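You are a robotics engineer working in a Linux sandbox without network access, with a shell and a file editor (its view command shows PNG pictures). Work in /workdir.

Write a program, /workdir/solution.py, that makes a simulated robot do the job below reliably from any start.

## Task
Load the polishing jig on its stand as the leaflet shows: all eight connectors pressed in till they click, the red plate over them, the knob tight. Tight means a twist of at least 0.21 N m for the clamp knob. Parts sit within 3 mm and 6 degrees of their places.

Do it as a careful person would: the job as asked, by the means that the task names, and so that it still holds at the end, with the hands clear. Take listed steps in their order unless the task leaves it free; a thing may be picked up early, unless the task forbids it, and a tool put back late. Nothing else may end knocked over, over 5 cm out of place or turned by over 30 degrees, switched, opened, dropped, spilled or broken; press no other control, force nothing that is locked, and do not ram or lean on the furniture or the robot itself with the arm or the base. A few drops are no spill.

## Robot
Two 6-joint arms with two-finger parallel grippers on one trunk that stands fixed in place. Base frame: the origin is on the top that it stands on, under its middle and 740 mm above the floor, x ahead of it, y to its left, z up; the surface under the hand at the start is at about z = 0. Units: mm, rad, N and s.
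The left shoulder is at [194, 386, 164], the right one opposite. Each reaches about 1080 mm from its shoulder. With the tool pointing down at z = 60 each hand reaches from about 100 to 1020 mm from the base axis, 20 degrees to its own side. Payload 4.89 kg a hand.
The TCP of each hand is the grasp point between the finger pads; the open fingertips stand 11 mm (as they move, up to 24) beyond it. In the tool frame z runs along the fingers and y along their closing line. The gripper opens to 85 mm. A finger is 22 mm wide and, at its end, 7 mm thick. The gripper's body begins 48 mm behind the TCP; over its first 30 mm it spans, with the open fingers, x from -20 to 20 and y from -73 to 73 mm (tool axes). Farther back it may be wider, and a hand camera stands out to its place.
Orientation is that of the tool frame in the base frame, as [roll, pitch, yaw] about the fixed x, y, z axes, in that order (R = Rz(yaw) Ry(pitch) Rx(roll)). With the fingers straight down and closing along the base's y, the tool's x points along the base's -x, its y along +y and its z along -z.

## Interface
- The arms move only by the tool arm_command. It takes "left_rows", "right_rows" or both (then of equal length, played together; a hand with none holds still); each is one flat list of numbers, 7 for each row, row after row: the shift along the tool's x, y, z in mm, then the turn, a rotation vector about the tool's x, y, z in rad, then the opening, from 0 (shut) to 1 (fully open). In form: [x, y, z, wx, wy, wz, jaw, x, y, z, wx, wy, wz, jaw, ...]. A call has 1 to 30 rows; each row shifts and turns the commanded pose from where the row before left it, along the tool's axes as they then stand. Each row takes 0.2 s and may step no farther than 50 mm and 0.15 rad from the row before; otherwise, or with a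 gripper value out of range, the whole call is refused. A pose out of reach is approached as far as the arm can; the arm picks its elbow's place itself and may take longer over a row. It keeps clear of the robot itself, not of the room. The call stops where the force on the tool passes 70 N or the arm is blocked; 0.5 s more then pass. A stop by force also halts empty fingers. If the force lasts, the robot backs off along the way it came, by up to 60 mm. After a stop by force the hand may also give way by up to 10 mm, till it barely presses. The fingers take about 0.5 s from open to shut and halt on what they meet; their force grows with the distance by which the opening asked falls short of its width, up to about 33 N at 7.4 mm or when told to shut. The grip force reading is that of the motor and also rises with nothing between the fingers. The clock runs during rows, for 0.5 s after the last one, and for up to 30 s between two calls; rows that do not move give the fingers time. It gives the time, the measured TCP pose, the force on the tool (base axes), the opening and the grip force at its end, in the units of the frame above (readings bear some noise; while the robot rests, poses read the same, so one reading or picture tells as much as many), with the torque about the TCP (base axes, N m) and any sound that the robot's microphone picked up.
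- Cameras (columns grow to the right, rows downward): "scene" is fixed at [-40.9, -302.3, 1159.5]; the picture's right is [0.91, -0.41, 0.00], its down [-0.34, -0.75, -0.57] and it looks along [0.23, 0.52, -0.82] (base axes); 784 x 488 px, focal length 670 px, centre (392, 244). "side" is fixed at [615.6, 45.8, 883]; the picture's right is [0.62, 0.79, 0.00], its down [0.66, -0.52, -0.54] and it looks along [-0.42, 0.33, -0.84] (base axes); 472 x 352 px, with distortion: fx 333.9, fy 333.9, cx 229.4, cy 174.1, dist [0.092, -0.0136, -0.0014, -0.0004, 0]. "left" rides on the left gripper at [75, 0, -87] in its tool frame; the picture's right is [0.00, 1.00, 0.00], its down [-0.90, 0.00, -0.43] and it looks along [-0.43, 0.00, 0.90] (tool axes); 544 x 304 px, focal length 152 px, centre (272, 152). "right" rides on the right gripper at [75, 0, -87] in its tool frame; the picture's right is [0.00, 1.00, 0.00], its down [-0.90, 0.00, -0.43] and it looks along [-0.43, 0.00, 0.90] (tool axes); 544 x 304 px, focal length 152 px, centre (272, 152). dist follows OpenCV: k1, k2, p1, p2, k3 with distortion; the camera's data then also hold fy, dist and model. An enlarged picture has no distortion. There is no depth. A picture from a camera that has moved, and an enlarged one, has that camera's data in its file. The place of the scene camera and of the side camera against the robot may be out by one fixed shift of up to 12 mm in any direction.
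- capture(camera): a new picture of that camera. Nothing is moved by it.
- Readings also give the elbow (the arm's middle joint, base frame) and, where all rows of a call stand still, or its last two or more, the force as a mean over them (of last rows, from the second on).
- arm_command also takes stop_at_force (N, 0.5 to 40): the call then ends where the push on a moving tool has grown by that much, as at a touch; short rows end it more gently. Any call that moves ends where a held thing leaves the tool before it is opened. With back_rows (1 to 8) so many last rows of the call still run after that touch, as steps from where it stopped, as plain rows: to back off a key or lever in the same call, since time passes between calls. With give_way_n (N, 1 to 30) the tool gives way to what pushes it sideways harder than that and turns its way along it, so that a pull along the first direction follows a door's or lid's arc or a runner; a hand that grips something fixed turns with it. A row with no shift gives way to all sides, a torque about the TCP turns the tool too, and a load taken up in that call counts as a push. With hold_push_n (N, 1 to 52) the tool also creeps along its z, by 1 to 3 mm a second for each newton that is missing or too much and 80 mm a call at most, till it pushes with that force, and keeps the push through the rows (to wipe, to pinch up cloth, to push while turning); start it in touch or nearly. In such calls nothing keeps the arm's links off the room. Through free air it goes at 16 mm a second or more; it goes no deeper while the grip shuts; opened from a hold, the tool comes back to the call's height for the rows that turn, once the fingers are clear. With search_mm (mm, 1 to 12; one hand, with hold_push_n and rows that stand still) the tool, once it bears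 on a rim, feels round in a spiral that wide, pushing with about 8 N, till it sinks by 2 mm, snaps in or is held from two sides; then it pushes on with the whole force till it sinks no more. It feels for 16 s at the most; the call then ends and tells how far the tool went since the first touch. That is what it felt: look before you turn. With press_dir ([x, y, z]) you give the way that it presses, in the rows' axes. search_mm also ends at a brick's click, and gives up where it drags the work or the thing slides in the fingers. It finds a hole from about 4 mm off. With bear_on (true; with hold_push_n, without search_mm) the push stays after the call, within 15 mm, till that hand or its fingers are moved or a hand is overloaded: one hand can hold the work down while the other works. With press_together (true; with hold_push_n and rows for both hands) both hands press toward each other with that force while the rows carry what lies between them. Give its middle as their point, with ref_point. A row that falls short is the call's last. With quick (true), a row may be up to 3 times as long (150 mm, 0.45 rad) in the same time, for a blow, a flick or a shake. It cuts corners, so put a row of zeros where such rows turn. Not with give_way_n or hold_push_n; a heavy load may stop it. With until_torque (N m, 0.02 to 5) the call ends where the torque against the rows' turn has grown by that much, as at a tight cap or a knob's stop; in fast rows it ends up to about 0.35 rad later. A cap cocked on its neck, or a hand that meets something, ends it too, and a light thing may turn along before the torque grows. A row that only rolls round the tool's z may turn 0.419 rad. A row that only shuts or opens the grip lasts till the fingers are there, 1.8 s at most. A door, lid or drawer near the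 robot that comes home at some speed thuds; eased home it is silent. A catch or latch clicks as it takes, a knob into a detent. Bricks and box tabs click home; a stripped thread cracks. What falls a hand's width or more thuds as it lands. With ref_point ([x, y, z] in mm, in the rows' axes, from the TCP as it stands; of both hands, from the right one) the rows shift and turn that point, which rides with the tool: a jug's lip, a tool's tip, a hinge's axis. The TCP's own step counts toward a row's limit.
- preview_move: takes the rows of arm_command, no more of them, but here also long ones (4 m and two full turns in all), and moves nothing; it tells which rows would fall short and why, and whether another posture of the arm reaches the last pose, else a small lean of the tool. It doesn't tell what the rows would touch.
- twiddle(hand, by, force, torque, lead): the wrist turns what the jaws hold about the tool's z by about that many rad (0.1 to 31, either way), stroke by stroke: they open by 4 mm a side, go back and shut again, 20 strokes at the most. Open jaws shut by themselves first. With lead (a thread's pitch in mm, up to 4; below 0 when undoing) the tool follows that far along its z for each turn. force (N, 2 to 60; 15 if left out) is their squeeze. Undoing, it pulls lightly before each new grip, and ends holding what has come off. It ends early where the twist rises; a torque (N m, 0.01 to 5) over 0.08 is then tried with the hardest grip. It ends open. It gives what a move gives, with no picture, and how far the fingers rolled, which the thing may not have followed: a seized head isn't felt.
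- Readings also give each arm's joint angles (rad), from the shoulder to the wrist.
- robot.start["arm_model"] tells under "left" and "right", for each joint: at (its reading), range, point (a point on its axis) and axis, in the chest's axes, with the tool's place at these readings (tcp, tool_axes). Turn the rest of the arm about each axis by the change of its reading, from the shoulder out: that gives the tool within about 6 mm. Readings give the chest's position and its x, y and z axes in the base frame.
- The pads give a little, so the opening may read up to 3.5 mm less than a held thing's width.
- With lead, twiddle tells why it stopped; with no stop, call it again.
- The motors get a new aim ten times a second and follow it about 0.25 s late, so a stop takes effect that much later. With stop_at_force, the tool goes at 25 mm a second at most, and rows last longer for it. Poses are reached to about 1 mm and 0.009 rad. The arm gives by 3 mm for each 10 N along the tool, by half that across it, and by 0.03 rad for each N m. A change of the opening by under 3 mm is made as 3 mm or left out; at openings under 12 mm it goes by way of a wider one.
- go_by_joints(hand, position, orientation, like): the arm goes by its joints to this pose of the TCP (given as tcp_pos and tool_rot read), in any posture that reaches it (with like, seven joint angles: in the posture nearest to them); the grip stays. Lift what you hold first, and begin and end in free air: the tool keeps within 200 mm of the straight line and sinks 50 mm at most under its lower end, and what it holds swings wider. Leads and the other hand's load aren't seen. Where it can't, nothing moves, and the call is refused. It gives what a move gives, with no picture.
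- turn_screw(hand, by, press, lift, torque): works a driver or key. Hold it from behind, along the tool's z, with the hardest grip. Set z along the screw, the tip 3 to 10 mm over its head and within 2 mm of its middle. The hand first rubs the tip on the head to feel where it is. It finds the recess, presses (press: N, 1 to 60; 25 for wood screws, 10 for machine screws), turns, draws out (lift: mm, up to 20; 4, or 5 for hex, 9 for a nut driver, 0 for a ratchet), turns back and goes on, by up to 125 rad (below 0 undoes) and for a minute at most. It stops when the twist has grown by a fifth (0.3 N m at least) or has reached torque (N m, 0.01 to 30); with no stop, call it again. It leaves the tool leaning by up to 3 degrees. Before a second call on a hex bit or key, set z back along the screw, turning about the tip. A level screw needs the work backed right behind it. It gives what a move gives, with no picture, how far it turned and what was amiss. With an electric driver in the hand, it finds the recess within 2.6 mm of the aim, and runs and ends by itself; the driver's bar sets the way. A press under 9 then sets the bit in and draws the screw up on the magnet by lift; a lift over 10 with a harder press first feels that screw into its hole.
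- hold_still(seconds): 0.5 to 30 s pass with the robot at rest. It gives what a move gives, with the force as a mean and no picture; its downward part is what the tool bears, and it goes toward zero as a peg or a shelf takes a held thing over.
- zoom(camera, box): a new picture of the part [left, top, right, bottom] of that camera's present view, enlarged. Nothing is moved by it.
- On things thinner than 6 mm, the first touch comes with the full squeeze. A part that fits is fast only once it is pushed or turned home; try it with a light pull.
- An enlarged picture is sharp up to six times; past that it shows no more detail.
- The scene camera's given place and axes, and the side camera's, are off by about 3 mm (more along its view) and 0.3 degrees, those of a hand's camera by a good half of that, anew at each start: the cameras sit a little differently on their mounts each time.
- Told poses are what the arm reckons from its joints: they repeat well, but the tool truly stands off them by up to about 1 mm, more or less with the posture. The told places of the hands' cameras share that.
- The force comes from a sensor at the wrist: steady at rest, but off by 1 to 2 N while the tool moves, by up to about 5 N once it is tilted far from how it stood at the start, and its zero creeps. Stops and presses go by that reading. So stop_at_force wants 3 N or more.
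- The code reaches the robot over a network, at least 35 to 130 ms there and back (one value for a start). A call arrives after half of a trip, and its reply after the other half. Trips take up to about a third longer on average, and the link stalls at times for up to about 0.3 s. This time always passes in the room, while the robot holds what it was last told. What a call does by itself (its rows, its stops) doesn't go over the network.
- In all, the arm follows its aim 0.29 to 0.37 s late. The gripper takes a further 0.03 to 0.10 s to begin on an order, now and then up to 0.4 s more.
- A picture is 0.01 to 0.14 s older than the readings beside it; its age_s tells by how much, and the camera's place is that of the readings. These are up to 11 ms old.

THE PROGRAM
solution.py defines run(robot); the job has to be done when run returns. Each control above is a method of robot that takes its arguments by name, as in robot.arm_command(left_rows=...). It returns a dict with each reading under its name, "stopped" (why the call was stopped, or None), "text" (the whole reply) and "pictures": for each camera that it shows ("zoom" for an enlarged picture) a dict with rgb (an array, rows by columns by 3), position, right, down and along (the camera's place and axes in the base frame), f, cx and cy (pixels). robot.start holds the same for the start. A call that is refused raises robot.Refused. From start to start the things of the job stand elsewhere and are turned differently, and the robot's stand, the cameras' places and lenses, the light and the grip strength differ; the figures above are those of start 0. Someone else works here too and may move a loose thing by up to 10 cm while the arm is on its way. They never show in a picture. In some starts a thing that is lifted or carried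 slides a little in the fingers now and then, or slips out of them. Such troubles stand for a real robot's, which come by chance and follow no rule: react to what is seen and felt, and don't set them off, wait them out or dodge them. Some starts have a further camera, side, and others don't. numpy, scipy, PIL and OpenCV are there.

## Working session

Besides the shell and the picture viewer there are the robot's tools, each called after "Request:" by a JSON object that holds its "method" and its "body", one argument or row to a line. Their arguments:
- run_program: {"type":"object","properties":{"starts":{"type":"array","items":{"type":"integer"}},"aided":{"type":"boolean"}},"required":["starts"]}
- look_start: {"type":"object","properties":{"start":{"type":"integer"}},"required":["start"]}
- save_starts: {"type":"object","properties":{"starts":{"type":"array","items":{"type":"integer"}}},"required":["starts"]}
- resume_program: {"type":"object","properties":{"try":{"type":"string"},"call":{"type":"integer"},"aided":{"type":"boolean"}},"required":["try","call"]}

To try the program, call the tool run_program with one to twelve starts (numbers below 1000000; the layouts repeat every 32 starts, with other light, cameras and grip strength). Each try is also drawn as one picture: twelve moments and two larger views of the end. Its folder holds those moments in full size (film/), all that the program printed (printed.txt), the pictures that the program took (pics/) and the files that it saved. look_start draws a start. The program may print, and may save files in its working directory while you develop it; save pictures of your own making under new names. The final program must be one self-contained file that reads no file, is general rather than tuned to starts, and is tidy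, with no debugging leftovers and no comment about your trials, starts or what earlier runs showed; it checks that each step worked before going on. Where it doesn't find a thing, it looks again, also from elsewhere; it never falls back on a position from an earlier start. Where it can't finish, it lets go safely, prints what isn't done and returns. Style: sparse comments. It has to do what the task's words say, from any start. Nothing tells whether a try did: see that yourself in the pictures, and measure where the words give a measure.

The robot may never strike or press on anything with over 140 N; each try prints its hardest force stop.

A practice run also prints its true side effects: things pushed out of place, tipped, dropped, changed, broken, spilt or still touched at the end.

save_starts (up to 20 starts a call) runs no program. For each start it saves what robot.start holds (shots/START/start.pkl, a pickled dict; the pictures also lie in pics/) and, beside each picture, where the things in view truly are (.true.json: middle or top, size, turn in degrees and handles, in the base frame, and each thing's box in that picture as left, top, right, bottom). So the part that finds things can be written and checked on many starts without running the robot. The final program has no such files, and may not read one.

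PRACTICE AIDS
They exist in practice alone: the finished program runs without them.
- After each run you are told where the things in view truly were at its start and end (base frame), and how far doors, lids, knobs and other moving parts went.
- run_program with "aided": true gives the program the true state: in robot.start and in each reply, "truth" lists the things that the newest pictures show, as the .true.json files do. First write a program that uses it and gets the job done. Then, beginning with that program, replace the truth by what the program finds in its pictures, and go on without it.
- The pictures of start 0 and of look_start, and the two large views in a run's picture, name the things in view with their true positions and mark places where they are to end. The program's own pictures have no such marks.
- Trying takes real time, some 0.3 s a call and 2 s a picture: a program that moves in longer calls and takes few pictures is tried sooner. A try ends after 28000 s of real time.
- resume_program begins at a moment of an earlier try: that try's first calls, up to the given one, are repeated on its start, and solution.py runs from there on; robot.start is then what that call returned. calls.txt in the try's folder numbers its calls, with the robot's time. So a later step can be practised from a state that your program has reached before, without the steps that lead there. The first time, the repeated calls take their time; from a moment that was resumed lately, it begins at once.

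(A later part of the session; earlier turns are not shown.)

```bash
cd /workdir && cat src/62_handling.py src/65_stray.py
```

```text
# ---------------------------------------------------------------- taking and placing

FEELERS = np.vstack([[0, 0], [0, 0], circle(0.9, 6), circle(1.8, 10, 0.3)])
# How freely each part may sit in the fingers, and the score from which a fit is sure.
IN_HAND = dict(jig=((2, 2, 1, 0.05, 0.05, 0.1), 0.8), plate=((2, 2, 1, 0.05, 0.05, 0.1), 0.85),
               knob=((2, 2, 1, 0.03, 0.03, 0), 0.7), connector=((2, 2, 0.5, 0.02, 0.02, 0), 0.55))


def measure_load(view, tool, load, things):
    """The load's pose in the tool's frame; where it isn't seen as it was, other ways to sit are tried."""
    loose, sure = IN_HAND[load.name]
    pads = tool @ pose([0, 0, fingertips(load.grip.width) - 6])

    def trial(T):
        found = fit([view], load.grip.shape, T, things, 3, 0.07 * bool(loose[5]), loose)
        found.score *= found.count > 30
        return found

    def turned(T):
        return [T @ upright(0, 0, 0, angle) for angle in (0.13, -0.13, 0.26, -0.26, 0.39) if loose[5]]

    def sunk(T):
        return [shifted(T, z=-depth) for depth in (4, 8, 12, 16, 20)]

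    def tipped(T):
        return [pads @ pose([0, 0, 0], turn([0, angle, 0])) @ inv(pads) @ T
                for angle in (0.12, -0.12, 0.24, -0.24, 0.36, -0.36)]

    def as_taken(T):
        return [tool @ inv(load.home) @ load.origin]

    start = tool @ load.held
    best = trial(start)
    for others in (as_taken, turned, sunk, tipped, turned):
        if best.score < sure:
            found = max(map(trial, others(start)), key=lambda f: f.score, default=best)
            if found.score > best.score + 0.15 and found.score * found.count > 1.3 * best.score * best.count:
                best, start = found, found.T
    note('  in hand', load.name, getattr(view, 'n', ''), step_between(load.held, inv(tool) @ best.T) * [1, 1, 1, 57.3, 57.3, 57.3], best.score, best.count, 'true', true_held(tool, load.name, load.held))  # dbg
    if best.score < 0.55:
        return load.held
    seen = inv(tool) @ best.T
    if load.name == "connector":
        tip = step_between(load.held, seen)[4]
        return pose(seen[:3, 3] * [1, 0, 1], turn([0, tip * (abs(tip) > 0.05), 0]) @ load.held[:3, :3])
    return seen


class Handling(Bench):
    def pick(self, plan, name, T):
        """Grips the part at T."""
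        hand, grip = plan.hand, plan.source.grip
        tool = T @ plan.grasp
        hand.grip(grip.opening)
        hand.move(hover(tool, T))
        if not (hand.move(backed(tool, 4), step=5, stop_at_force=8) and hand.move(tool)):
            raise Setback(f"the fingers met something on the way to the {name}")
        hand.grip(0)
        hand.rest()
        held = inv(hand.tcp) @ T
        held[1, 3] = 0
        note('  gripped', hand.opening, held)  # dbg
        if abs(hand.opening - grip.width + 0.5) > 2:
            self.let_go(hand, grip)
            raise Setback(f"the fingers missed the {name}")
        hand.aim, hand.load, hand.sounds = hand.tcp, Load(name, grip, held, hand.tcp, T), []

    def fetch(self, plan, name):
        plan.hand.go(hover(plan.source.T @ plan.grasp, plan.source.T))
        if not self.confirm(plan.hand, name):
            raise Setback(f"the {name} has moved")
        self.pick(plan, name, self.where[name])
        self.handled.add(name)
        del self.where[name]

    def carry(self, hand, place):
        """Lifts the load and brings it over a place."""
        hand.move(shifted(hand.aim, z=12), step=4)
        hand.move(hover(hand.aim, hand.aim @ hand.load.held), step=20)
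        sabotage(self, hand, place)  # dbg
        hand.go(hover(place @ inv(hand.load.held), place))

    def see_load(self, hand):
        corners = apply(hand.aim @ hand.load.held, hand.load.grip.shape.corners)
        view = hand.look(np.vstack([corners + 6, corners - [6, 6, 14]]))
        hand.check_hold()
        hand.load.held = measure_load(view, hand.tcp, hand.load, self.things())

    def feel_in(self, hand, seat, spin):
        """Lowers the load into its seat, trying round about while it stands on the rim or jams."""
        load, place = hand.load, self.where[seat.base] @ seat.T @ spin
        must_click = bool(seat.firm)
        for x, y in FEELERS:
            self.see_load(hand)
            zero, goal = hand.force, shifted(place, x, y) @ inv(load.held)
            goal = wedge_test(goal, load)  # dbg
            above = shifted(goal, z=hand.aim[2, 3] - goal[2, 3])
            if not (clearance(goal, load.grip.width, self.things()) > -2.5
                    and hand.can_follow([above, shifted(goal, z=-2)]) and hand.move(above, step=5)):
                raise Setback(f"the {load.name} has shifted too far in the fingers")
            hand.move(shifted(goal, z=min(seat.rim + 2.5, hand.aim[2, 3] - goal[2, 3])), step=5, stop_at_force=6)
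            reached = hand.press(goal, seat.force, zero)
            left = reached[2, 3] - goal[2, 3]
            note('  pressed', x, y, 'left', step_between(goal, reached)[:3], hand.sounds)  # dbg
            if seat.firm and not hand.clicked() and abs(left - seat.rim) > 2:
                reached = hand.press(shifted(reached, z=-left), seat.firm, zero, shifted(place, z=seat.rim / 2)[:3, 3])
                left = reached[2, 3] - goal[2, 3]
                note('  pressed on', step_between(goal, reached)[:3], hand.sounds)  # dbg
            if hand.clicked() or (left < seat.within and (not must_click or hand.is_held_back(zero))):
                return
            must_click &= left >= seat.within
            height = np.clip(left, FERRULE, seat.rim) if abs(left - seat.rim) > 1.5 else left
            load.held = inv(reached) @ shifted(reached @ load.held, z=height - left)
            hand.move(shifted(reached, z=seat.rim - height + 5), step=3)
        raise Setback(f"the {load.name} doesn't go into its place")

    def let_go(self, hand, grip):
        hand.grip(grip.width + grip.slack)
        hand.move(shifted(hand.aim, z=25), step=8)
        hand.rise(150)

    def put_back(self, hand):
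        """Sets the load down where it was taken, and lets go once it stands."""
        load = hand.load
        hand.move(hover(hand.aim, hand.aim @ load.held), step=10)
        hand.go(hover(load.home, load.origin))
        hand.rest()
        zero = hand.force
        hand.move(shifted(load.home, z=12), step=5, stop_at_force=6)
        hand.press(load.home, 9, zero)
        self.let_go(hand, load.grip)

    def free_hand(self):
        """Leaves the working hand empty and clear of the parts."""
        hand = self.active
        if hand is None:
            return
        with suppress(Setback):
            if hand.load:
                self.put_back(hand)
        with suppress(Setback):
            if hand.load:
                hand.move(shifted(hand.aim, z=-hand.aim[2, 3]), step=5, stop_at_force=5)
                self.let_go(hand, hand.load.grip)
        hand.rise(200)


# ---------------------------------------------------------------- recovering a dropped connector

SPARE = 2.5


def standing(T):
    return T[2, 2] > np.cos(STANDING)


class Recovery(Handling):
    def socket(self, k):
        return self.where["holder"] @ pose([*SOCKETS[k], SOCKET_FLOOR])

    def port(self, k):
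        return self.where["jig"] @ PORT_SEATS[k].T

    def missing(self):
        return 8 - len(self.sockets) - len(self.ports) - len(self.strays)

    def odd_blue(self, view):
        return OddBlue(view, [*map(self.socket, self.sockets), *map(self.port, self.ports), *self.strays], self.things())

    def searching_looks(self):
        for name in ("jig", "holder"):
            if hand := self.overlook(self.where[name]):
                yield hand.look(self.where[name][:3, 3] + list(product((-150, 150), (-150, 150), (0,))))
        yield from self.outlooks()

    def find_strays(self):
        self.find("holder")
        for name in {"plate", "knob"} - set(self.where):
            with suppress(Failed):
                self.find(name)
        middle = (self.where["jig"][:3, 3] + self.where["holder"][:3, 3]) / 2
        for view in self.searching_looks():
            blobs = self.odd_blue(view).blobs()
            blobs = blobs[self.room_at(blobs) > -15]
            note('  blobs', getattr(view, 'n', ''), *blobs)  # dbg
            for near in sorted(blobs, key=lambda point: norm(point - middle))[:3]:
                self.locate_stray(near)
                if not self.missing():
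                    return

    def locate_stray(self, near):
        sights = []
        for view in islice(self.views_round(near, 50), 5):
            sight = self.odd_blue(view)
            sights += [sight] * any(norm(sight.blobs() - near, axis=1) < 60)
            if len(sights) == 3:
                break
        if len(sights) < 2:
            return
        found = fit_stray(sights, near)
        T = settled(found.T, self.things())
        note('STRAY', len(sights), found, 'settled', T, 'true', true_held(np.eye(4), 'connector', T))  # dbg
        if found.score < 0.6:
            return
        for k in EIGHT if tilt_of(found.T) < 0.25 else ():
            if k not in self.sockets and gap(T, self.socket(k)) < 3.5 and T[2, 3] < SOCKET_FLOOR + 5:
                self.sockets = tuple(sorted({*self.sockets, k}))
                return
        self.strays.append(T)

    def free_spots(self, radius=40):
        """Places on the open mat near the stand, as it looks now."""
        stand = self.where["stand"]
        hand = self.overlook(stand)
        mat = np.zeros_like(self.bare)
        for view in [self.scene(), *([self.note_bare(hand.look())] if hand else [])]:
            layer, covered = flatten(view, view.maps["mat"], BENCH, 0)
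            mat |= covered & (layer > 0.6)
        room = BENCH_CELL * distance_transform_edt(mat)
        merit = np.minimum(room, 100) - norm(BENCH - stand[:2, 3], axis=2) / 12
        for hand in self.hands:
            room[norm(BENCH - hand.shoulder[:2], axis=2) < 240] = 0
        spots = []
        while len(spots) < 8 and (room > radius).any():
            spots.append(BENCH[room > radius][merit[room > radius].argmax()])
            room[norm(BENCH - spots[-1], axis=2) < 70] = 0
        return spots

    def lay_flat(self, name):
        """Sets a part that lies awry down on the open mat; the knob may have to go on its side first."""
        grip, others = REGRIPS[name], self.things(name)
        source = Site(self, grip, self.where[name], others)
        spots = [upright(*spot, SPARE) for spot in self.free_spots(max(40, PARTS[name].radius + 5))]
        uprights = [Site(self, grip, P, others) for P in spots]
        plan = self.plan([source], uprights)
        if plan is None and name == "knob":
            beds = [Site(self, grip, P @ side, others) for P in spots[:4] for side in KNOB_SIDES]
            plan = self.plan([source], [bed for bed in beds if self.cost_between(bed, uprights) < 2.2])
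        if plan is None:
            raise Setback(f"neither arm can bring the {name} to its place")
        self.prepare(plan.hand, source.T)
        self.fetch(plan, name)
        self.where[name] = self.set_aside(plan)

    def cost_between(self, source, targets):
        return min(cheapest(hand, [source], targets)[0] for hand in self.hands)

    def set_aside(self, plan):
        hand, place = plan.hand, plan.target.T @ plan.spin
        self.carry(hand, place)
        hand.lower(shifted(place @ inv(hand.load.held), z=-SPARE - 4))
        note('  set down', step_between(place @ plan.grasp, hand.tcp))  # dbg
        self.let_go(hand, plan.source.grip)
        return place

    def plan_righting(self, T):
        """A way to stand a stray connector up on the open mat, or else to lay it where that can be done."""
        others, lifted = self.things(stray=T), shifted(T, z=SPARE)
        spots = [upright(*spot, SPARE, k * PI / 4) for k, spot in product(range(8), self.free_spots())]
        if standing(T):
            return self.plan([Site(self, BY_BOOT, T, others)], [Site(self, BY_BOOT, P, others) for P in spots[:4]])
        uprights = [Site(self, RAISING, P, others) for P in spots[:len(spots) // 2]]
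        if plan := self.plan([Site(self, RAISING, lifted, others)], uprights, 2.2):
            return plan
        beds = [Site(self, RAISING, P @ shifted(LYING, z=4.2), others) for P in spots]
        beds.sort(key=lambda bed: self.cost_between(bed, uprights))
        for grip, dearest in ((MOVING, 1.5), (ENDWISE, 1.5), (ASKEW, 6), (ENDWISE, 6)):
            source = Site(self, grip, lifted, others)
            if plan := self.plan([source], [Site(self, grip, bed.T, others, like=source) for bed in beds[:20]], dearest):
                return plan
        return None

    def right_stray(self, T):
        plan = self.plan_righting(T)
        if plan is None:
            return False
        hand, grip = plan.hand, plan.source.grip
        self.prepare(hand, T)
        hand.grip(grip.opening)
        hand.go(hover(T @ plan.grasp, T))
        T, zero = self.confirm_stray(hand, T), hand.force
        hand.move(hover(T @ plan.grasp, T))
        hand.lower(shifted(T @ plan.grasp, z=0 if standing(T) else -3))
        hand.play([shifted(hand.aim, z=fingertips(grip.width) - fingertips(hand.jaw))])
        hand.grip(0)
        hand.rest()
        note('  gripped stray', hand.opening, step_between(T @ plan.grasp, hand.tcp))  # dbg
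        if not -6.5 < hand.opening - grip.width < 3.5:
            self.let_go(hand, grip)
            raise Setback("the fingers missed the dropped connector")
        hand.aim, hand.load = hand.tcp, Load("connector", grip, inv(plan.grasp), hand.tcp, T)
        if not self.sticks_in_port(hand, T, zero):
            self.locate_stray(self.set_aside(plan)[:3, 3])
        return True

    def sticks_in_port(self, hand, T, zero):
        """Whether the stray in the fingers is fast in a port; if so, it is pressed home there."""
        port = min(EIGHT, key=lambda k: gap(T, self.port(k)))
        if port in self.ports or gap(T, self.port(port)) > 5 or not hand.is_held_back(zero):
            return False
        self.let_go(hand, hand.load.grip)
        self.push_home(port)
        return True

    def confirm_stray(self, hand, T):
        """Measures a stray anew from where the hand is, and counts it as taken."""
        self.strays = [P for P in self.strays if P is not T]
        corners = apply(T, CONNECTOR.corners)
        view = hand.look(np.vstack([corners + 12, corners - 12]))
        found = fit([view], CONNECTOR, T, self.things(), 4, 0.05, (3, 3, 0, 0, 0, 0.05))
        note('  stray again', view.n, found, 'true', true_held(np.eye(4), 'connector', found.T))  # dbg
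        return found.T if found.score > 0.5 and found.count > 30 else T

    def push_home(self, port):
        """Presses on a connector's boot with the shut fingers."""
        site = Site(self, ON_BOOT, self.port(port), self.things())
        plan = self.plan([site], [site])
        if plan is None:
            raise Setback("a connector hasn't clicked, and neither arm can press it")
        hand, tool = plan.hand, site.T @ plan.grasp
        hand.go(hover(tool, site.T))
        hand.grip(0)
        hand.rest()
        zero, hand.sounds = hand.force, []
        hand.move(shifted(tool, z=6), step=5, stop_at_force=6)
        reached = hand.press(shifted(tool, z=-3), 50, zero, site.T[:3, 3])
        note('  pushed', step_between(tool, reached)[:3], hand.sounds)  # dbg
        hand.rise(150)
        if not hand.clicked() and not -6 < reached[2, 3] - tool[2, 3] < -3.8:
            raise Setback("a connector doesn't click")
        self.ports = tuple(sorted({*self.ports, port}))
```

```bash
cd /workdir && cat src/70_job.py
```

```text
# ---------------------------------------------------------------- the job

# The knob is tight after that many readings over that twist; a weak grip slips before the higher ones.
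TIGHT = {0.35: 1, 0.26: 6, 0.225: 24}


class Job(Recovery):
    def in_place(self, name):
        offset = inv(self.seat_pose(name)) @ self.where[name]
        askew = abs(wrap(yaw_of(offset), 2 * PI / GRIPS[name].symmetry))
        return (norm(offset[:2, 3]) < 3 and -THREAD - 3 < offset[2, 3] < SEATS[name].within
                and offset[2, 2] > np.cos(0.07) and askew < 0.1)

    def bring(self, name):
        """Puts a part into its seat and keeps hold of it; gives the hand."""
        grip, seat, others = GRIPS[name], SEATS[name], self.things(name)
        source, target = (Site(self, grip, T, others) for T in (self.where[name], self.seat_pose(name)))
        plan = self.plan([source], [target])
        if plan is None:
            self.lay_flat(name)
            raise Setback(f"the {name} had to be set down on its way")
        hand = plan.hand
        self.prepare(hand, target.T)
        hand.go(hover(target.T @ plan.spin @ plan.grasp, target.T))
        self.confirm(hand, seat.base)
        self.fetch(plan, name)
        self.carry(hand, self.seat_pose(name) @ plan.spin)
        self.feel_in(hand, seat, plan.spin)
        self.where[name] = self.seat_pose(name) @ plan.spin
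        return hand

    def set_down(self, name):
        self.find(name)
        if not self.in_place(name):
            hand = self.bring(name)
            self.let_go(hand, GRIPS[name])
            if not (self.confirm(hand, name) and self.in_place(name)):
                raise Setback(f"the {name} isn't in its place")

    def load_jig(self):
        if "stand" not in self.where:
            self.find("stand")
        self.set_down("jig")

    def load_plate(self):
        self.set_down("plate")

    def load_connector(self):
        if "holder" not in self.where:
            self.find("holder")
        if self.missing():
            self.find_strays()
        if len(self.ports) == 8 or any(self.right_stray(T) for T in self.strays if not standing(T)):
            return
        plan = self.plan_connector()
        if plan is None:
            if not any(map(self.right_stray, filter(standing, self.strays))):
                raise Setback("no connector can be brought to a free port")
            return
        hand, port, grip = plan.hand, plan.target.key, GRIPS["connector"]
        self.prepare(hand, plan.source.T)
        hand.go(hover(plan.source.T @ plan.grasp, plan.source.T))
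        if plan.source.key is None:
            T, zero = self.confirm_stray(hand, plan.source.T), hand.force
            self.pick(plan, "connector", T)
            if self.sticks_in_port(hand, T, zero):
                return
            if (hand.opening > 8.45) != (abs(plan.grasp[0, 1]) > 0.7):
                self.let_go(hand, grip)
                self.strays.append(T @ upright(0, 0, 0, PI / 2))
                return
        elif self.confirm(hand, "holder"):
            self.sockets = without(self.sockets, plan.source.key)
            self.pick(plan, "connector", self.socket(plan.source.key))
        else:
            self.find("holder")
            raise Setback("the holder has moved")
        self.carry(hand, plan.target.T @ plan.spin)
        if not self.confirm(hand, "jig"):
            self.free_hand()
            self.load_jig()
            raise Setback("the jig has moved")
        self.feel_in(hand, PORT_SEATS[port], plan.spin)
        self.let_go(hand, grip)
        if hand.clicked():
            self.ports = tuple(sorted({*self.ports, port}))
        else:
            self.push_home(port)

    def plan_connector(self):
        """The most awkward free port comes first, and so does a connector that stands astray."""
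        grip, holder = GRIPS["connector"], self.where["holder"]
        in_holder = [Site(self, grip, self.socket(k),
                          [*self.things("holder"), (holder_with(without(self.sockets, k)), holder)], k)
                     for k in self.sockets]
        for T in [*filter(standing, self.strays), None]:
            others = self.things(stray=T)
            sources = in_holder if T is None else [Site(self, grip, T, others)]
            targets = [Site(self, grip, self.port(k), others, k) for k in EIGHT
                       if k not in self.ports and all(P is T or gap(P, self.port(k)) > 12 for P in self.strays)]
            for target in sorted(targets, key=lambda site: -site.least()):
                if plan := self.plan(sources, [target]):
                    return plan
        return None

    def load_knob(self):
        grip = GRIPS["knob"]
        self.find("knob")
        hand = None if self.in_place("knob") else self.bring("knob")
        if hand is None or tilt_of(hand.aim) > 0.25:
            hand = self.take_knob_upright(hand)
        self.tighten(hand, hand.aim, pose((hand.aim @ hand.load.held)[:3, 3]))
        self.let_go(hand, grip)
        self.where["knob"] = self.where["jig"] @ pose([0, 0, POST_TOP + HUB_TOP])
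        if not self.confirm(hand, "knob"):
            raise Setback("the knob isn't in its place")

    def take_knob_upright(self, hand):
        """Grips the knob on its stud anew, with the hand as straight as it can be."""
        grip, knob = GRIPS["knob"], self.where["knob"]
        if hand:
            self.let_go(hand, grip)
        site = Site(self, grip, knob, self.things("knob"))
        plan = self.plan([site], [site])
        if plan is None:
            raise Setback("neither arm can turn the knob")
        self.prepare(plan.hand, knob)
        plan.hand.go(hover(knob @ plan.grasp, knob))
        self.confirm(plan.hand, "jig")
        self.pick(plan, "knob", pose([*self.where["jig"][:2, 3], knob[2, 3]], knob[:3, :3]))
        return plan.hand

    def stroke_range(self, hand, at):
        """The widest span of turns about the stud, from and to, that the arm can make."""
        def free(angle):
            tool = at(angle, -THREAD)
            return hand.strain(tool) < hand.strain(at(0)) + 0.6 and clearance(tool, 39, self.things("knob")) > 0.5

        steps = 0.15 * np.arange(1, 20)
        back, on = (np.cumprod([free(side * a) for a in steps]).sum() for side in (-1, 1))
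        while back + on >= 2:
            if back + on <= 20:
                path = [at(a, -THREAD) for a in 0.15 * np.r_[np.linspace(0, on, 9), np.linspace(on, -back, 15)]]
                if hand.can_follow(path):
                    return -0.15 * back, 0.15 * on
            back, on = (back - 1, on) if back > on else (back, on - 1)
        raise Failed("the arm has no room to turn the knob")

    def tighten(self, hand, start, axis):
        def at(angle, z=0.0):
            return axis @ upright(0, 0, z, -angle) @ inv(axis) @ start

        def arc(a, b):
            return [at(angle, sunk) for angle in np.linspace(a, b, int(abs(b - a) / 0.14) + 2)[1:]]

        def angle_now():
            return middle + wrap(angles_of(start)[0] - angles_of(hand.tcp)[0] - middle)

        def reading():
            hand.rest()
            return hand.torque[2] + np.cross(hand.tcp[:3, 3] - axis[:3, 3], hand.force)[2] / 1000

        def twist():
            return np.mean([reading() for _ in range(3)])

        hand.load = None
        first, last = self.stroke_range(hand, at)
        note('  strokes', first, last)  # dbg
        middle, turned, sunk, angle, felt = (first + last) / 2, 0.0, 0.0, 0.0, []
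        for _ in range(150):
            free = max(felt, default=0) < min(TIGHT) and (last - angle < 0.1 or hand.play(arc(angle, last), until_torque=0.12))
            turned += angle_now() - angle
            sunk = -min(THREAD, PITCH * turned / (2 * PI))
            hand.grip(39)
            hand.move(*arc(angle_now(), first))
            angle = first
            if free:
                if turned > 2 * PI * (THREAD / PITCH + 4):
                    raise Failed("the knob doesn't get tight")
                hand.grip(0)
                continue
            zero = twist()
            hand.grip(0)
            twists = [0.0]
            while max(twists) < max(TIGHT) and angle < last and (max(twists) > 0.1 or angle < first + 1.2):
                angle += 0.08
                hand.play([at(angle, sunk)])
                twists.append(twist() - zero)
                note('  twist', turned, angle - first, twists[-1], hand.force)  # dbg
            turned += angle - first
            felt += twists
            if any(sum(t >= level for t in felt) >= count for level, count in TIGHT.items()):
                undo_test(hand, at, angle, sunk, twist, zero)  # dbg
                return
        raise Failed("the knob doesn't get tight")

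    def attempt(self, step):
        for _ in range(8):
            try:
                checkpoint(self, step.__name__)  # dbg
                return step()
            except Setback as setback:
                reason = setback
                note('SETBACK', step.__name__, str(reason))  # dbg
                self.free_hand()
                self.strays = []
        raise reason

    def load_connectors(self):
        for _ in range(30):
            self.attempt(self.load_connector)
            if len(self.ports) == 8:
                return
        raise Failed("a dropped connector can't be stood up")


def without(keys, key):
    return tuple(k for k in keys if k != key)


def run(robot):
    job = Job(robot)
    steps = [("the jig on its stand", lambda: job.attempt(job.load_jig)),
             ("all eight connectors pressed in", job.load_connectors),
             ("the red plate over them", lambda: job.attempt(job.load_plate)),
             ("the knob tight", lambda: job.attempt(job.load_knob))]
    try:
        for hand in job.hands:
            hand.rise(HIGH)
        while steps:
            steps[0][1]()
            del steps[0]
        print("The jig is loaded and its knob is tight.")
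    except (Failed, robot.Refused) as reason:
        print(f"Stopped, as {reason}. Not done: {', '.join(name for name, _ in steps)}.")
    job.free_hand()
```

```bash
cd /workdir && cat src/40_hand.py src/50_plan.py
```

```text
# ---------------------------------------------------------------- the gripper

FULL_OPENING = 85.0
CAMERA_MOUNT = pose([75, 0, -87.4], turn([0, -np.arcsin(0.4303), 0]) @ turn([0, 0, PI / 2]))
# The gripper's solids are outlines in the tool's y and z, drawn out along its x.
SIDEWAYS = pose([0, 0, 0], np.array([[0, 0, 1], [1, 0, 0], [0, 1, 0]]))


def fingertips(opening):
    """How far the fingertips stand beyond the TCP."""
    return np.sqrt(57.15 ** 2 - (opening / 2 - 4.9) ** 2) - 32.6


def slab(outline, low, high, colour=UNKNOWN):
    ring = cv2.convexHull(np.array(outline, np.float32))[:, 0].astype(float)
    return (*(np.c_[ring, np.full(len(ring), z)] for z in (low, high)), colour)


@lru_cache
def gripper(opening):
    y, z = opening / 2, fingertips(opening)
    knuckle = (62 + opening / 15, -61 - opening / 4)
    finger = [([(y, z), (y + 7, z), (y + 7, z - 37), (y, z - 37)], 11),
              ([(y + 7, z - 6), (y + 13, z - 6), (y + 13, z - 37), (y + 7, z - 37)], 7.5),
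              ([(y + 1, z - 37), (y + 13, z - 37), (y + 27, z - 43), (y + 31, z - 52), (y + 1, z - 52)], 14),
              ([(y + 30, z - 47), (y + 20, z - 52), (30, -90), knuckle, (knuckle[0], -92)], 14),
              ([(y + 2, z - 39), (y + 14, z - 39), (20, -80), (7, -80)], 18)]
    palm = slab([(-20, -46), (20, -46), (41, -72), (38, -90), (-38, -90), (-41, -72)], -20, 20)
    return Shape(palm, box(80, 200, -40, 40, UNKNOWN, (0, -185)), box(56, 55, 40, 100, UNKNOWN, (0, -102)),
                 *[slab(np.multiply(outline, [side, 1]), -half, half)
                   for outline, half in finger for side in (1, -1)])


def pad_faces(opening):
    """The finger pads as the camera sees them, with the closing line as the shape's z."""
    tip, inner = fingertips(opening), opening / 2
    arc = 5 * np.array([[1, 0], [0.87, 0.5], [0.5, 0.87], [0, 1]]) + [6, tip - 5]
    outline = [*arc, *arc * [-1, 1], (11, tip - 37), (-11, tip - 37)]
    return Shape(*[slab(outline, z, z + 6.5, DARK) for z in (inner, -inner - 6.5)],
                 *[box(22, 30, z, z + 24, UNKNOWN, (0, tip - 21)) for z in (inner + 6.5, -inner - 30.5)])


def clearance(tool, opening, things):
    """The least gap between the gripper and the things or the bench."""
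    body, frame = gripper(opening), tool @ SIDEWAYS
    corners = apply(frame, body.corners)
    least = corners[:, 2].min()
    for shape, T in things:
        if gap(T, tool) < 220 + 100 * (tool[2, 2] > -0.7):
            points = shape.skeleton[shape.skeleton @ T[2, :3] + T[2, 3] > corners[:, 2].min() - 5]
            if len(points):
                least = min(least, body.distance(apply(inv(frame) @ T, points)),
                            shape.distance(apply(inv(T), corners[corners[:, 2] < 95])))
    return least


# ---------------------------------------------------------------- one arm

WRIST_OFFSET, WRIST_LINK, TOOL_LENGTH, STRETCHED = 134.0, 100.0, 242.0, 817.0
HOUSING_RADIUS, HOUSING_LENGTH = 86.0, 205.0
GIVE = np.array([0.15, 0.15, 0.33])
HIGH, SWING, ROCKING = 320.0, 0.145, 1.3


@dataclass
class Load:
    """held is the part's pose in the tool's frame; home is the tool's pose where it took the part at origin."""
    name: str
    grip: "Grip"
    held: np.ndarray
    home: np.ndarray
    origin: np.ndarray


def housing_width(height):
    """How far the shoulder's housing stands out from its axis at a height above that axis."""
    return np.sqrt(np.maximum(0, HOUSING_RADIUS ** 2 - height ** 2))


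class Hand:
    def __init__(self, robot, name):
        self.robot, self.name = robot, name
        model = robot.start["arm_model"][name]
        self.shoulder = np.array(model["point"][0]) + robot.start["chest position"]
        self.outward = np.sign(self.shoulder[1])
        self.lens = robot.start["pictures"][name]
        self.mount, self.calibration, self.camera_errors = CAMERA_MOUNT, 0.0, []
        self.sounds, self.load = [], None
        self.read(robot.start)
        self.aim, self.jaw = self.tcp, FULL_OPENING
        self.first_swing, self.most_swing = self.swing(self.tcp), PI

    def read(self, reply):
        rotation = Rotation.from_euler("xyz", reply[self.name + "_tool_rot"]).as_matrix()
        self.tcp = pose(reply[self.name + "_tcp_pos"], rotation)
        self.force = np.array(reply.get(self.name + "_mean force", reply[self.name + "_force"]))
        self.torque = np.array(reply[self.name + "_ft_torque"])
        self.opening = reply[self.name + "_opening"]
        self.sounds += [str(reply["heard"])] if reply.get("heard") else []
        return reply

    # Reach

    def bearing(self, point):
        x, y = point[:2] - self.shoulder[:2]
        return wrap(np.arctan2(y, x) - self.outward * PI / 4) + self.outward * PI / 4

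    def posture(self, T):
        """The wrist's distance and direction from the base, the arm's span, the last joint's angle
        and the height of the wrist's lower joint."""
        wrist = T[:3, 3] - TOOL_LENGTH * T[:3, 2]
        radius = max(norm(wrist[:2] - self.shoulder[:2]), WRIST_OFFSET)
        out = np.sqrt(radius ** 2 - WRIST_OFFSET ** 2)
        azimuth = self.bearing(wrist) + self.outward * np.arcsin(WRIST_OFFSET / radius)
        ahead = np.array([np.cos(azimuth), np.sin(azimuth), 0])
        link = T[:3, 2] @ ahead * np.array([0, 0, 1]) - T[2, 2] * ahead
        link /= norm(link)
        joint = wrist[2] - WRIST_LINK * link[2]
        span = np.hypot(out - WRIST_LINK * link @ ahead, joint - self.shoulder[2])
        return out, azimuth, span, np.arctan2(link @ T[:3, 1], -link @ T[:3, 0]), min(joint, wrist[2])

    def swing(self, T):
        return self.outward * self.posture(T)[1]

    def mind(self, points):
        """Limits the outward swing, in which the shoulder's housing sweeps low over the bench."""
        x, y, z = (points - self.shoulder).T
        radius, width = np.hypot(x, y), housing_width(z)
        swings = self.outward * np.arctan2(y, x) + PI / 2 - np.arcsin(np.minimum(1, width / radius))
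        self.most_swing = swings[(radius < HOUSING_LENGTH) & (width > 0)].min(initial=PI)

    def dodge(self, T):
        """T moved out as far as it takes for the load to clear the shoulder's housing."""
        if self.load is None:
            return T
        frame = upright(*self.shoulder, self.posture(T)[1])
        ahead, aside, up = apply(inv(frame) @ T @ self.load.held, self.load.grip.shape.skeleton).T
        lack = (housing_width(up) - ahead)[-self.outward * aside < HOUSING_LENGTH].max(initial=0)
        return shifted(T, *lack * frame[:3, 0])

    def strain(self, T):
        """How awkward a pose is for this arm; infinite where it is surely out of reach."""
        out, azimuth, span, roll, height = self.posture(T)
        if (out < 150 or span > STRETCHED - 6 or abs(roll) > 2.9 or height < 105
                or self.outward * azimuth > self.most_swing):
            return np.inf
        low = max(0, 75 - T[2, 3])
        cramped, folded = 190 + 15 * np.cos(roll) + low - out, 178 + 0.4 * low - out
        wrist = T[:2, 3] - TOOL_LENGTH * T[:2, 2]
        intruding = 400 - norm(wrist - self.shoulder[:2] * [1, -1])
        limits = [cramped / 70, folded / 12, (span - 770) / 100, intruding / 70]
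        return norm(np.maximum(0, limits)) ** 2 + 0.01 * abs(roll)

    def squeeze(self, T, opening):
        """How far the gripper comes too near the arm's own base and shoulder."""
        if gap(T, pose(self.shoulder)) > 300:
            return 0.0
        frame = upright(*self.shoulder, self.posture(T)[1])
        ahead, aside, up = apply(inv(frame) @ T @ SIDEWAYS, gripper(opening).corners).T
        beside = np.maximum(0, np.abs(aside + self.outward * 98) - 60)
        return max(0, 100 - np.hypot(ahead, aside)[up < 60].min(initial=100), 80 - norm([ahead, beside, up], axis=0).min())

    def route(self, A, B, keep_out=240.0, height=0.0):
        """Level waypoints from A to B that go round the base and keep the last joint in its range."""
        (yaw_a, lean_a), (yaw_b, lean_b) = angles_of(A), angles_of(B)
        (_, azimuth_a, _, roll_a, _), (_, azimuth_b, _, roll_b, _) = self.posture(A), self.posture(B)
        twist = azimuth_b - azimuth_a - roll_b + roll_a
        twist += wrap(yaw_b - yaw_a - twist)
        a, b = A[:2, 3] - self.shoulder[:2], B[:2, 3] - self.shoulder[:2]
        first, sweep = self.bearing(A[:3, 3]), self.bearing(B[:3, 3]) - self.bearing(A[:3, 3])
        z = max(A[2, 3], B[2, 3], height)
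        count = int(min(20, 1 + max(norm(a - b) / 60, abs(twist) / 0.4, abs(sweep) / 0.25)))
        path = [shifted(A, z=z - A[2, 3])]
        for t in np.arange(1, count) / count:
            point = a + t * (b - a)
            bearing = first + t * sweep if abs(sweep) > 2 else first + wrap(np.arctan2(*point[::-1]) - first)
            away = np.array([np.cos(bearing), np.sin(bearing)])
            T = downward(*self.shoulder[:2] + norm(point) * away, z, yaw_a + bearing - first + t * (twist - sweep),
                         np.clip(lean_a + t * (lean_b - lean_a), -0.65, 0.65))
            radius = (T[:2, 3] - TOOL_LENGTH * T[:2, 2] - self.shoulder[:2]) @ away
            path.append(shifted(T, *away * (np.clip(radius, keep_out, 940 - z / 2) - radius)))
        return path + [shifted(B, z=z - B[2, 3]), B]

    def preview(self, path, opening=None):
        rows = np.array(self.rows(path, 1e4, 1.5))
        rows[:, 6] = (opening or self.jaw) / FULL_OPENING
        return self.robot.preview_move(**{self.name + "_rows": rows.ravel().tolist()})["text"]

    def can_follow(self, path):
        return "short" not in self.preview(path)

    def way_to(self, B, then=(), opening=None):
        """A route that the arm can follow to B and on through the further poses, or None."""
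        for keep_out, height in ((240, 0), (320, 0), (280, HIGH)):
            path = self.route(self.aim, B, keep_out, height)
            if max(map(self.swing, path)) > max(self.most_swing, self.swing(self.aim) + 0.01):
                continue
            text = self.preview([*path, *then], opening)
            if "short" not in text:
                return path
            note('    preview', self.name, B, len(path), text[:260])  # dbg
            if "no clear posture" in text:
                break
        return None

    def can_work(self, tool, part, opening):
        """Whether the arm gets down to a pose from the travel height, with some play."""
        inward = self.shoulder[:2] - tool[:2, 3]
        play = 3 * inward / norm(inward)
        then = [backed(tool, 30), shifted(tool, *play, -4), shifted(tool, *-play)]
        return self.way_to(hover(tool, part), then, opening) is not None

    # Moves

    def steps(self, path, step, swing):
        poses = [self.aim]
        for T in path:
            first, change = poses[-1], step_between(poses[-1], T)
            n = int(max(norm(change[:3]) / step, norm(change[3:]) / swing)) + 1
            poses += [nudged(first, change * i / n) for i in range(1, n + 1)]
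        return poses

    def rows(self, path, step, swing):
        poses = self.steps(path, step, swing)
        return [[*step_between(np.eye(4), inv(A) @ B), self.jaw / FULL_OPENING] for A, B in zip(poses, poses[1:])]

    def play(self, path, step=40.0, **options):
        """Commands the poses in turn, whatever the tool meets; False if the call was stopped."""
        rows = self.rows(path, step, SWING)
        for i in range(0, len(rows), 30):
            flat = np.ravel(rows[i:i + 30]).tolist()
            if self.read(self.robot.arm_command(**{self.name + "_rows": flat}, **options))["stopped"]:
                self.aim = self.tcp
                return False
        self.aim = path[-1]
        return True

    def move(self, *path, step=40.0, **options):
        """Goes through the poses in free air; False if it didn't arrive."""
        path = [self.dodge(T) for T in self.steps(path, step, SWING)[1:]]
        self.play(path, step, **options)
        miss = step_between(path[-1], self.tcp)
        arrived = norm(miss[:3]) < 2.5 and norm(miss[3:]) < 0.03
        self.aim = nudged(path[-1], 0.4 * miss) if arrived else self.tcp
        self.check_hold()
        return arrived

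    def check_hold(self):
        if self.load and self.opening < 2:
            name, self.load = self.load.name, None
            raise Setback(f"the {name} slipped out of the fingers")

    def go(self, B):
        path = self.way_to(B)
        if path is None:
            raise Setback(f"the {self.name} arm can't get to its place")
        if not self.move(*path) and not (gap(self.tcp, self.dodge(B)) < 10 and self.move(B)):
            nearest = np.argmin([norm(step_between(T, self.tcp)[:3]) for T in path])
            self.move(path[max(0, nearest - 1)], step=15)
            raise Setback(f"the {self.name} arm was held up")

    def rise(self, height, step=25.0):
        self.move(shifted(self.aim, z=max(0, height - self.aim[2, 3])), step=step)

    def keep_off(self, track):
        """Draws back from the other arm's track, swinging out no farther than it stood at first."""
        def room(T):
            return min(360, norm(track - T[:2, 3], axis=1).min())

        swings = np.linspace(0, np.clip(self.first_swing, 0, self.most_swing - 0.05), 4)
        rest = max((upright(*self.shoulder[:2], 0, self.outward * swing)
                    @ downward(out, -self.outward * WRIST_OFFSET, HIGH, PI)
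                    for swing in swings for out in (270, 420, 570)), key=room)
        if self.tcp[2, 3] < HIGH - 40:
            self.rise(HIGH)
        if room(self.tcp) < room(rest) - 20:
            self.go(rest)

    def grip(self, opening):
        self.jaw, self.load = float(opening), None
        self.play([self.aim])

    def lower(self, goal):
        """Lowers the tool gently as far as goal, or till it just touches."""
        if not (self.play([shifted(goal, z=10)], step=5, stop_at_force=5) and self.play([goal], step=1, stop_at_force=4)):
            self.play([shifted(goal, z=self.tcp[2, 3] + 0.7 - goal[2, 3])])
        self.check_hold()

    def rest(self):
        self.read(self.robot.hold_still(seconds=0.5))

    def press(self, goal, force, zero, pivot=None):
        """Lowers the tool to goal, giving way sideways, till it clicks or pushes with that force.

        zero is the force reading in free air; with a pivot, the tool rocks about that point as it pushes.
        Gives the pose that the tool came to.
        """
        give = self.tcp[:3, :3] * GIVE @ self.tcp[:3, :3].T
        stalls, aside, sink = 0, np.zeros(2), 0.0
        start = shifted(goal, z=self.tcp[2, 3] - goal[2, 3])
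        for _ in range(40):
            if pivot is not None and self.force[2] - zero[2] > 12:
                self.rock(pivot)
            push, height = self.force - zero, self.tcp[2, 3]
            if self.clicked() or stalls == 2 or height < goal[2, 3] - 4:
                break
            shortfall = height - push[2] * give[2, 2] - self.aim[2, 3]
            if shortfall > 7:
                self.aim = shifted(self.aim, z=shortfall)
                break
            aside += 0.12 * (push[:2] - np.clip(push[:2], -0.8, 0.8))
            sink += np.clip((force - push[2]) * give[2, 2], -3, 3)
            self.play([shifted(start, *aside - max(0, push[2]) * give[:2, 2], -sink)], step=3.1)
            self.check_hold()
            stuck = self.tcp[2, 3] > height - 0.3 and self.force[2] - zero[2] > 0.85 * force
            stalls = stalls + 1 if stuck else 0
        reached = pose(self.tcp[:3, 3], goal[:3, :3])
        self.play([reached], step=4)
        return reached

    def rock(self, pivot):
        """Tips the tool a little to all sides in turn, which eases a jammed part in."""
        middle, pads = self.aim, apply(self.tcp, [0, 0, fingertips(self.opening) - 6])
        for axis in circle(ROCKING / norm(pads - pivot), 6):
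            if not self.clicked():
                self.play([pose(pivot, turn([*axis, 0])) @ pose(-pivot) @ middle, middle], step=1)

    def is_held_back(self, zero):
        """Whether the load resists a light pull."""
        start = self.aim
        self.play([shifted(start, z=4)], step=1)
        self.rest()
        held_back = self.force[2] - zero[2] < -1.5
        note('  pull', self.force - zero)  # dbg
        if held_back:
            self.play([start], step=1)
        return held_back

    def clicked(self):
        return any("snap" in sound or "click" in sound for sound in self.sounds)

    # Pictures

    def lookout(self, radius, bearing, yaw=0.0):
        """A pose high over the bench, the camera facing away from the base unless turned by yaw."""
        return upright(*self.shoulder[:2], 0, bearing) @ downward(np.clip(radius, 290, 760), 0, HIGH - 20, PI + yaw)

    def look(self, points=None):
        """A picture from the hand, enlarged to the given points if any."""
        self.rest()
        if points is None:
            picture = self.robot.capture(camera=self.name)["pictures"][self.name]
        else:
            whole = View(self.lens, self.tcp @ self.mount)
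            pixels = np.clip(whole.project(points), 0, whole.size)
            share = (np.ptp(pixels, axis=0) + 8) / whole.size
            half = whole.size / 2 * np.clip(share.max(), 1 / 6, 1)
            middle = np.clip((pixels.min(0) + pixels.max(0)) / 2, half, whole.size - half)
            crop = [int(round(v)) for v in (*(middle - half), *(middle + half))]
            picture = self.robot.zoom(camera=self.name, box=crop)["pictures"]["zoom"]
        # The camera's told pose is steadier than the tool's, but off it by a fixed amount.
        told = told_frame(picture)
        self.camera_errors.append(step_between(told, self.tcp @ CAMERA_MOUNT))
        self.tcp = nudged(told, np.median(self.camera_errors, 0)) @ inv(CAMERA_MOUNT)
        return View(picture, self.tcp @ self.mount, [(gripper(round(self.opening)), self.tcp @ SIDEWAYS)])

    def calibrate(self):
        """Finds how the camera sits on the hand from where it sees the open fingers."""
        self.grip(FULL_OPENING)
        view = self.look(apply(self.tcp, [[11, 54, 18], [11, -54, -20], [-11, 0, 0]]))
        view.blind = []
        pads, T = pad_faces(self.opening), self.tcp @ pose([0, 0, 0], turn([PI / 2, 0, 0]))
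        loose = (3, 3, 3, 0, 0, 0)
        tries = [fit([view], pads, shifted(T, z=z), (), 6, 0, loose) for z in (-4, -2, 0, 2, 4)]
        best = fit([view], pads, max(tries, key=lambda f: f.score).T, (), 0, 0, loose)
        if best.score > max(0.6, self.calibration):
            self.calibration = best.score
            self.mount = pose(-apply(inv(self.tcp), best.T[:3, 3])) @ self.mount


# ---------------------------------------------------------------- choosing how to hold a part

TRAVEL = 106.0
LEANS = (0, 0.1, -0.1, 0.2, -0.2, 0.3, -0.3, 0.4, -0.4, 0.5, -0.5, 0.65, -0.65)


@dataclass
class Grip:
    """holds are poses of the tool on a part; each may be turned about the part's axis in so many turns."""
    shape: Shape
    width: int
    slack: int
    turns: int
    symmetry: int
    holds: list

    @property
    def opening(self):
        return self.width + self.slack + 2

    def tool(self, i, n):
        return upright(0, 0, 0, i * 2 * PI / self.turns) @ self.holds[n]


def pinch(width, height, depth, lean, aside=0.0):
    """Pinches a part at a height on its axis, that deep in the pads and that far off their middle."""
    return downward(0, 0, height, 0, lean) @ pose([aside, 0, depth - fingertips(width)])


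def pinches(width, height, depth, lowest, leans=LEANS):
    """A pinch for each lean, raised till the pads stay above lowest."""
    return [pinch(width, max(height, lowest + depth * np.cos(lean) + 11 * abs(np.sin(lean))), depth, lean)
            for lean in leans]


def flanks(height, lean, roll=0.0):
    """Pinches of a lying connector, the pads just clear of what it lies on."""
    past_axis = 3.2 - 11 * abs(np.cos(lean)) - 8 * abs(roll)
    tool = shifted(upright(0, 0, 0, roll) @ pinch(9, height, 0, lean), x=np.sign(lean) * past_axis)
    return [shifted(tool, y=y) for y in (0, 2, -2)]


def endwise(yaw, lean, aside):
    """Pinches a lying connector by its two ends."""
    height = 11 * abs(np.sin(lean)) - aside * np.sin(lean) - 3.2
    return inv(LYING) @ downward(0, 0, height, yaw, lean) @ pose([aside, 0, -fingertips(CONNECTOR_LENGTH)])


LYING = pose([-CONNECTOR_LENGTH / 2, 0, 0], turn([0, PI / 2, 0]))
OFF_CENTRE = [pinch(9, 23, 6, side * lean, side * 5) for lean in (0.26, 0.3, 0.34) for side in (1, -1)]
GRIPS = dict(jig=Grip(jig_with(()), 18, 10, 24, 2, pinches(18, 27, 7, 11)),
             connector=Grip(CONNECTOR, 9, 5, 4, 2, pinches(9, 23, 6, 12.5) + OFF_CENTRE),
             plate=Grip(PLATE, 28, 10, 24, 8, pinches(28, 16, 8, 7.5)),
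             knob=Grip(KNOB, 30, 10, 48, 48, pinches(30, 14, 8.5, 4, (*LEANS, 0.8, -0.8, 0.95, -0.95))))
KNOB_FLIPPED = pose([0, 0, KNOB_TOP], turn([PI, 0, 0]))
KNOB_SIDES = [upright(0, 0, 15.2, k * PI / 4) @ pose([-13, 0, 0], turn([0, PI / 2, 0])) for k in range(8)]
REGRIPS = {name: Grip(grip.shape, grip.width, 8, 24, 24, [tool @ pose([0, 0, z]) for z in (0, -4) for tool in grip.holds])
           for name, grip in GRIPS.items()}
REGRIPS["knob"].holds += [KNOB_FLIPPED @ tool for tool in pinches(30, 8, 8.5, 1.5, (0.65, -0.65, 0.8, -0.8, 0.95, -0.95))]
ON_BOOT = Grip(CONNECTOR, 0, 0, 8, 8, [pinch(0, CONNECTOR_LENGTH + 3, 0, lean) for lean in LEANS[:9]])
RAISING = Grip(CONNECTOR, 9, 5, 2, 2, pinches(9, 20, 6, 3) + [
    tool for lean in (0.85, 1, 1.1, 1.2, 1.3) for tool in flanks(12.5, lean)])
BY_BOOT = Grip(CONNECTOR, 7, 7, 12, 12, [tool for height in (24, 33, 42) for tool in pinches(7, height, 5, 3)])
MOVING = Grip(CONNECTOR, 9, 5, 2, 2, [
    tool for height, side, lean in product((13, 24, 0), (1, -1), (0, 0.25, -0.25, 0.5, -0.5))
    for tool in flanks(height, side * (PI / 2 + lean))])
ASKEW = Grip(CONNECTOR, 9, 5, 2, 2, [
    tool for height, side, lean, roll in
    product((13, 24, 0, 36, 46), (1, -1), (0, 0.3, -0.3, 0.6, -0.6, 0.9), (0, 0.3, -0.3))
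    for tool in flanks(height, side * (PI / 2 + lean), roll)])
ENDWISE = Grip(CONNECTOR, 55, 8, 2, 2, [
    endwise(yaw, lean, aside) for yaw, lean, aside in
    product((PI / 2, -PI / 2), (0, 0.25, -0.25, 0.5, -0.5), (0, 3.5, -3.5, 7, -7))
    if (11 - aside * np.sign(lean)) * abs(lean) < 2.5])


def backed(tool, height):
    """The tool raised by a height, square to its closing line."""
    way = [0, 0, 1] - tool[2, 1] * tool[:3, 1]
    return shifted(tool, *height * way / max(0.5, way[2]))


def hover(tool, part):
    return backed(tool, max(TRAVEL - part[2, 3], 35))


class Site:
    """A pose of a part among other things, and what each way to hold it there costs each hand.

    With like, only the holds that work best at that other site are weighed.
    """

    def __init__(self, bench, grip, T, things, key=None, like=None):
        self.grip, self.T, self.key = grip, T, key
        self.cost = {hand: np.full((grip.turns, len(grip.holds)), np.inf) for hand in bench.hands}
        for i, n in product(range(grip.turns), like.best_holds() if like else range(len(grip.holds))):
            tool = self.tool(i, n)
            strains = [hand.strain(tool) + hand.strain(hover(tool, T)) / 2 for hand in bench.hands]
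            if min(strains) == np.inf:
                continue
            room = min(clearance(tool, grip.width, things),
                       clearance(tool, grip.width + grip.slack, [*things, (grip.shape, T)]))
            common = tilt_of(tool) / 2 + 0.08 * max(0, 3 - room) + bench.crowding(tool)
            for hand, strain in zip(bench.hands, strains):
                if room > 0.5 and (tilt_of(tool) < 0.7 or bench.room_to_lean(hand, tool)):
                    self.cost[hand][i, n] = common + strain + hand.squeeze(tool, grip.opening) / 10

    def tool(self, i, n):
        return self.T @ self.grip.tool(i, n)

    def least(self):
        return min(cost.min() for cost in self.cost.values())

    def best_holds(self):
        return {n for cost in self.cost.values() for n in cost.min(0).argsort()[:6] if cost[:, n].min() < 10}


@dataclass
class Plan:
    """grasp is the tool's pose on the part, spin the part's turn from its target's pose."""
    hand: Hand
    source: Site
    target: Site
    grasp: np.ndarray
    spin: np.ndarray


def cheapest(hand, sources, targets):
    """(cost, source, its turn, target, its turn, hold) of the best way from a source to a target."""
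    best = (np.inf,)
    for a, b in product(sources, targets):
        if a.grip is not b.grip:
            continue
        i, j = np.indices((a.grip.turns,) * 2)
        alike = (i - j) * a.grip.symmetry % a.grip.turns == 0
        costs = np.where(alike[..., None], a.cost[hand][:, None] + b.cost[hand], np.inf)
        if costs.min() < best[0]:
            i, j, n = np.unravel_index(costs.argmin(), costs.shape)
            best = (costs.min(), a, i, b, j, n)
    return best
```

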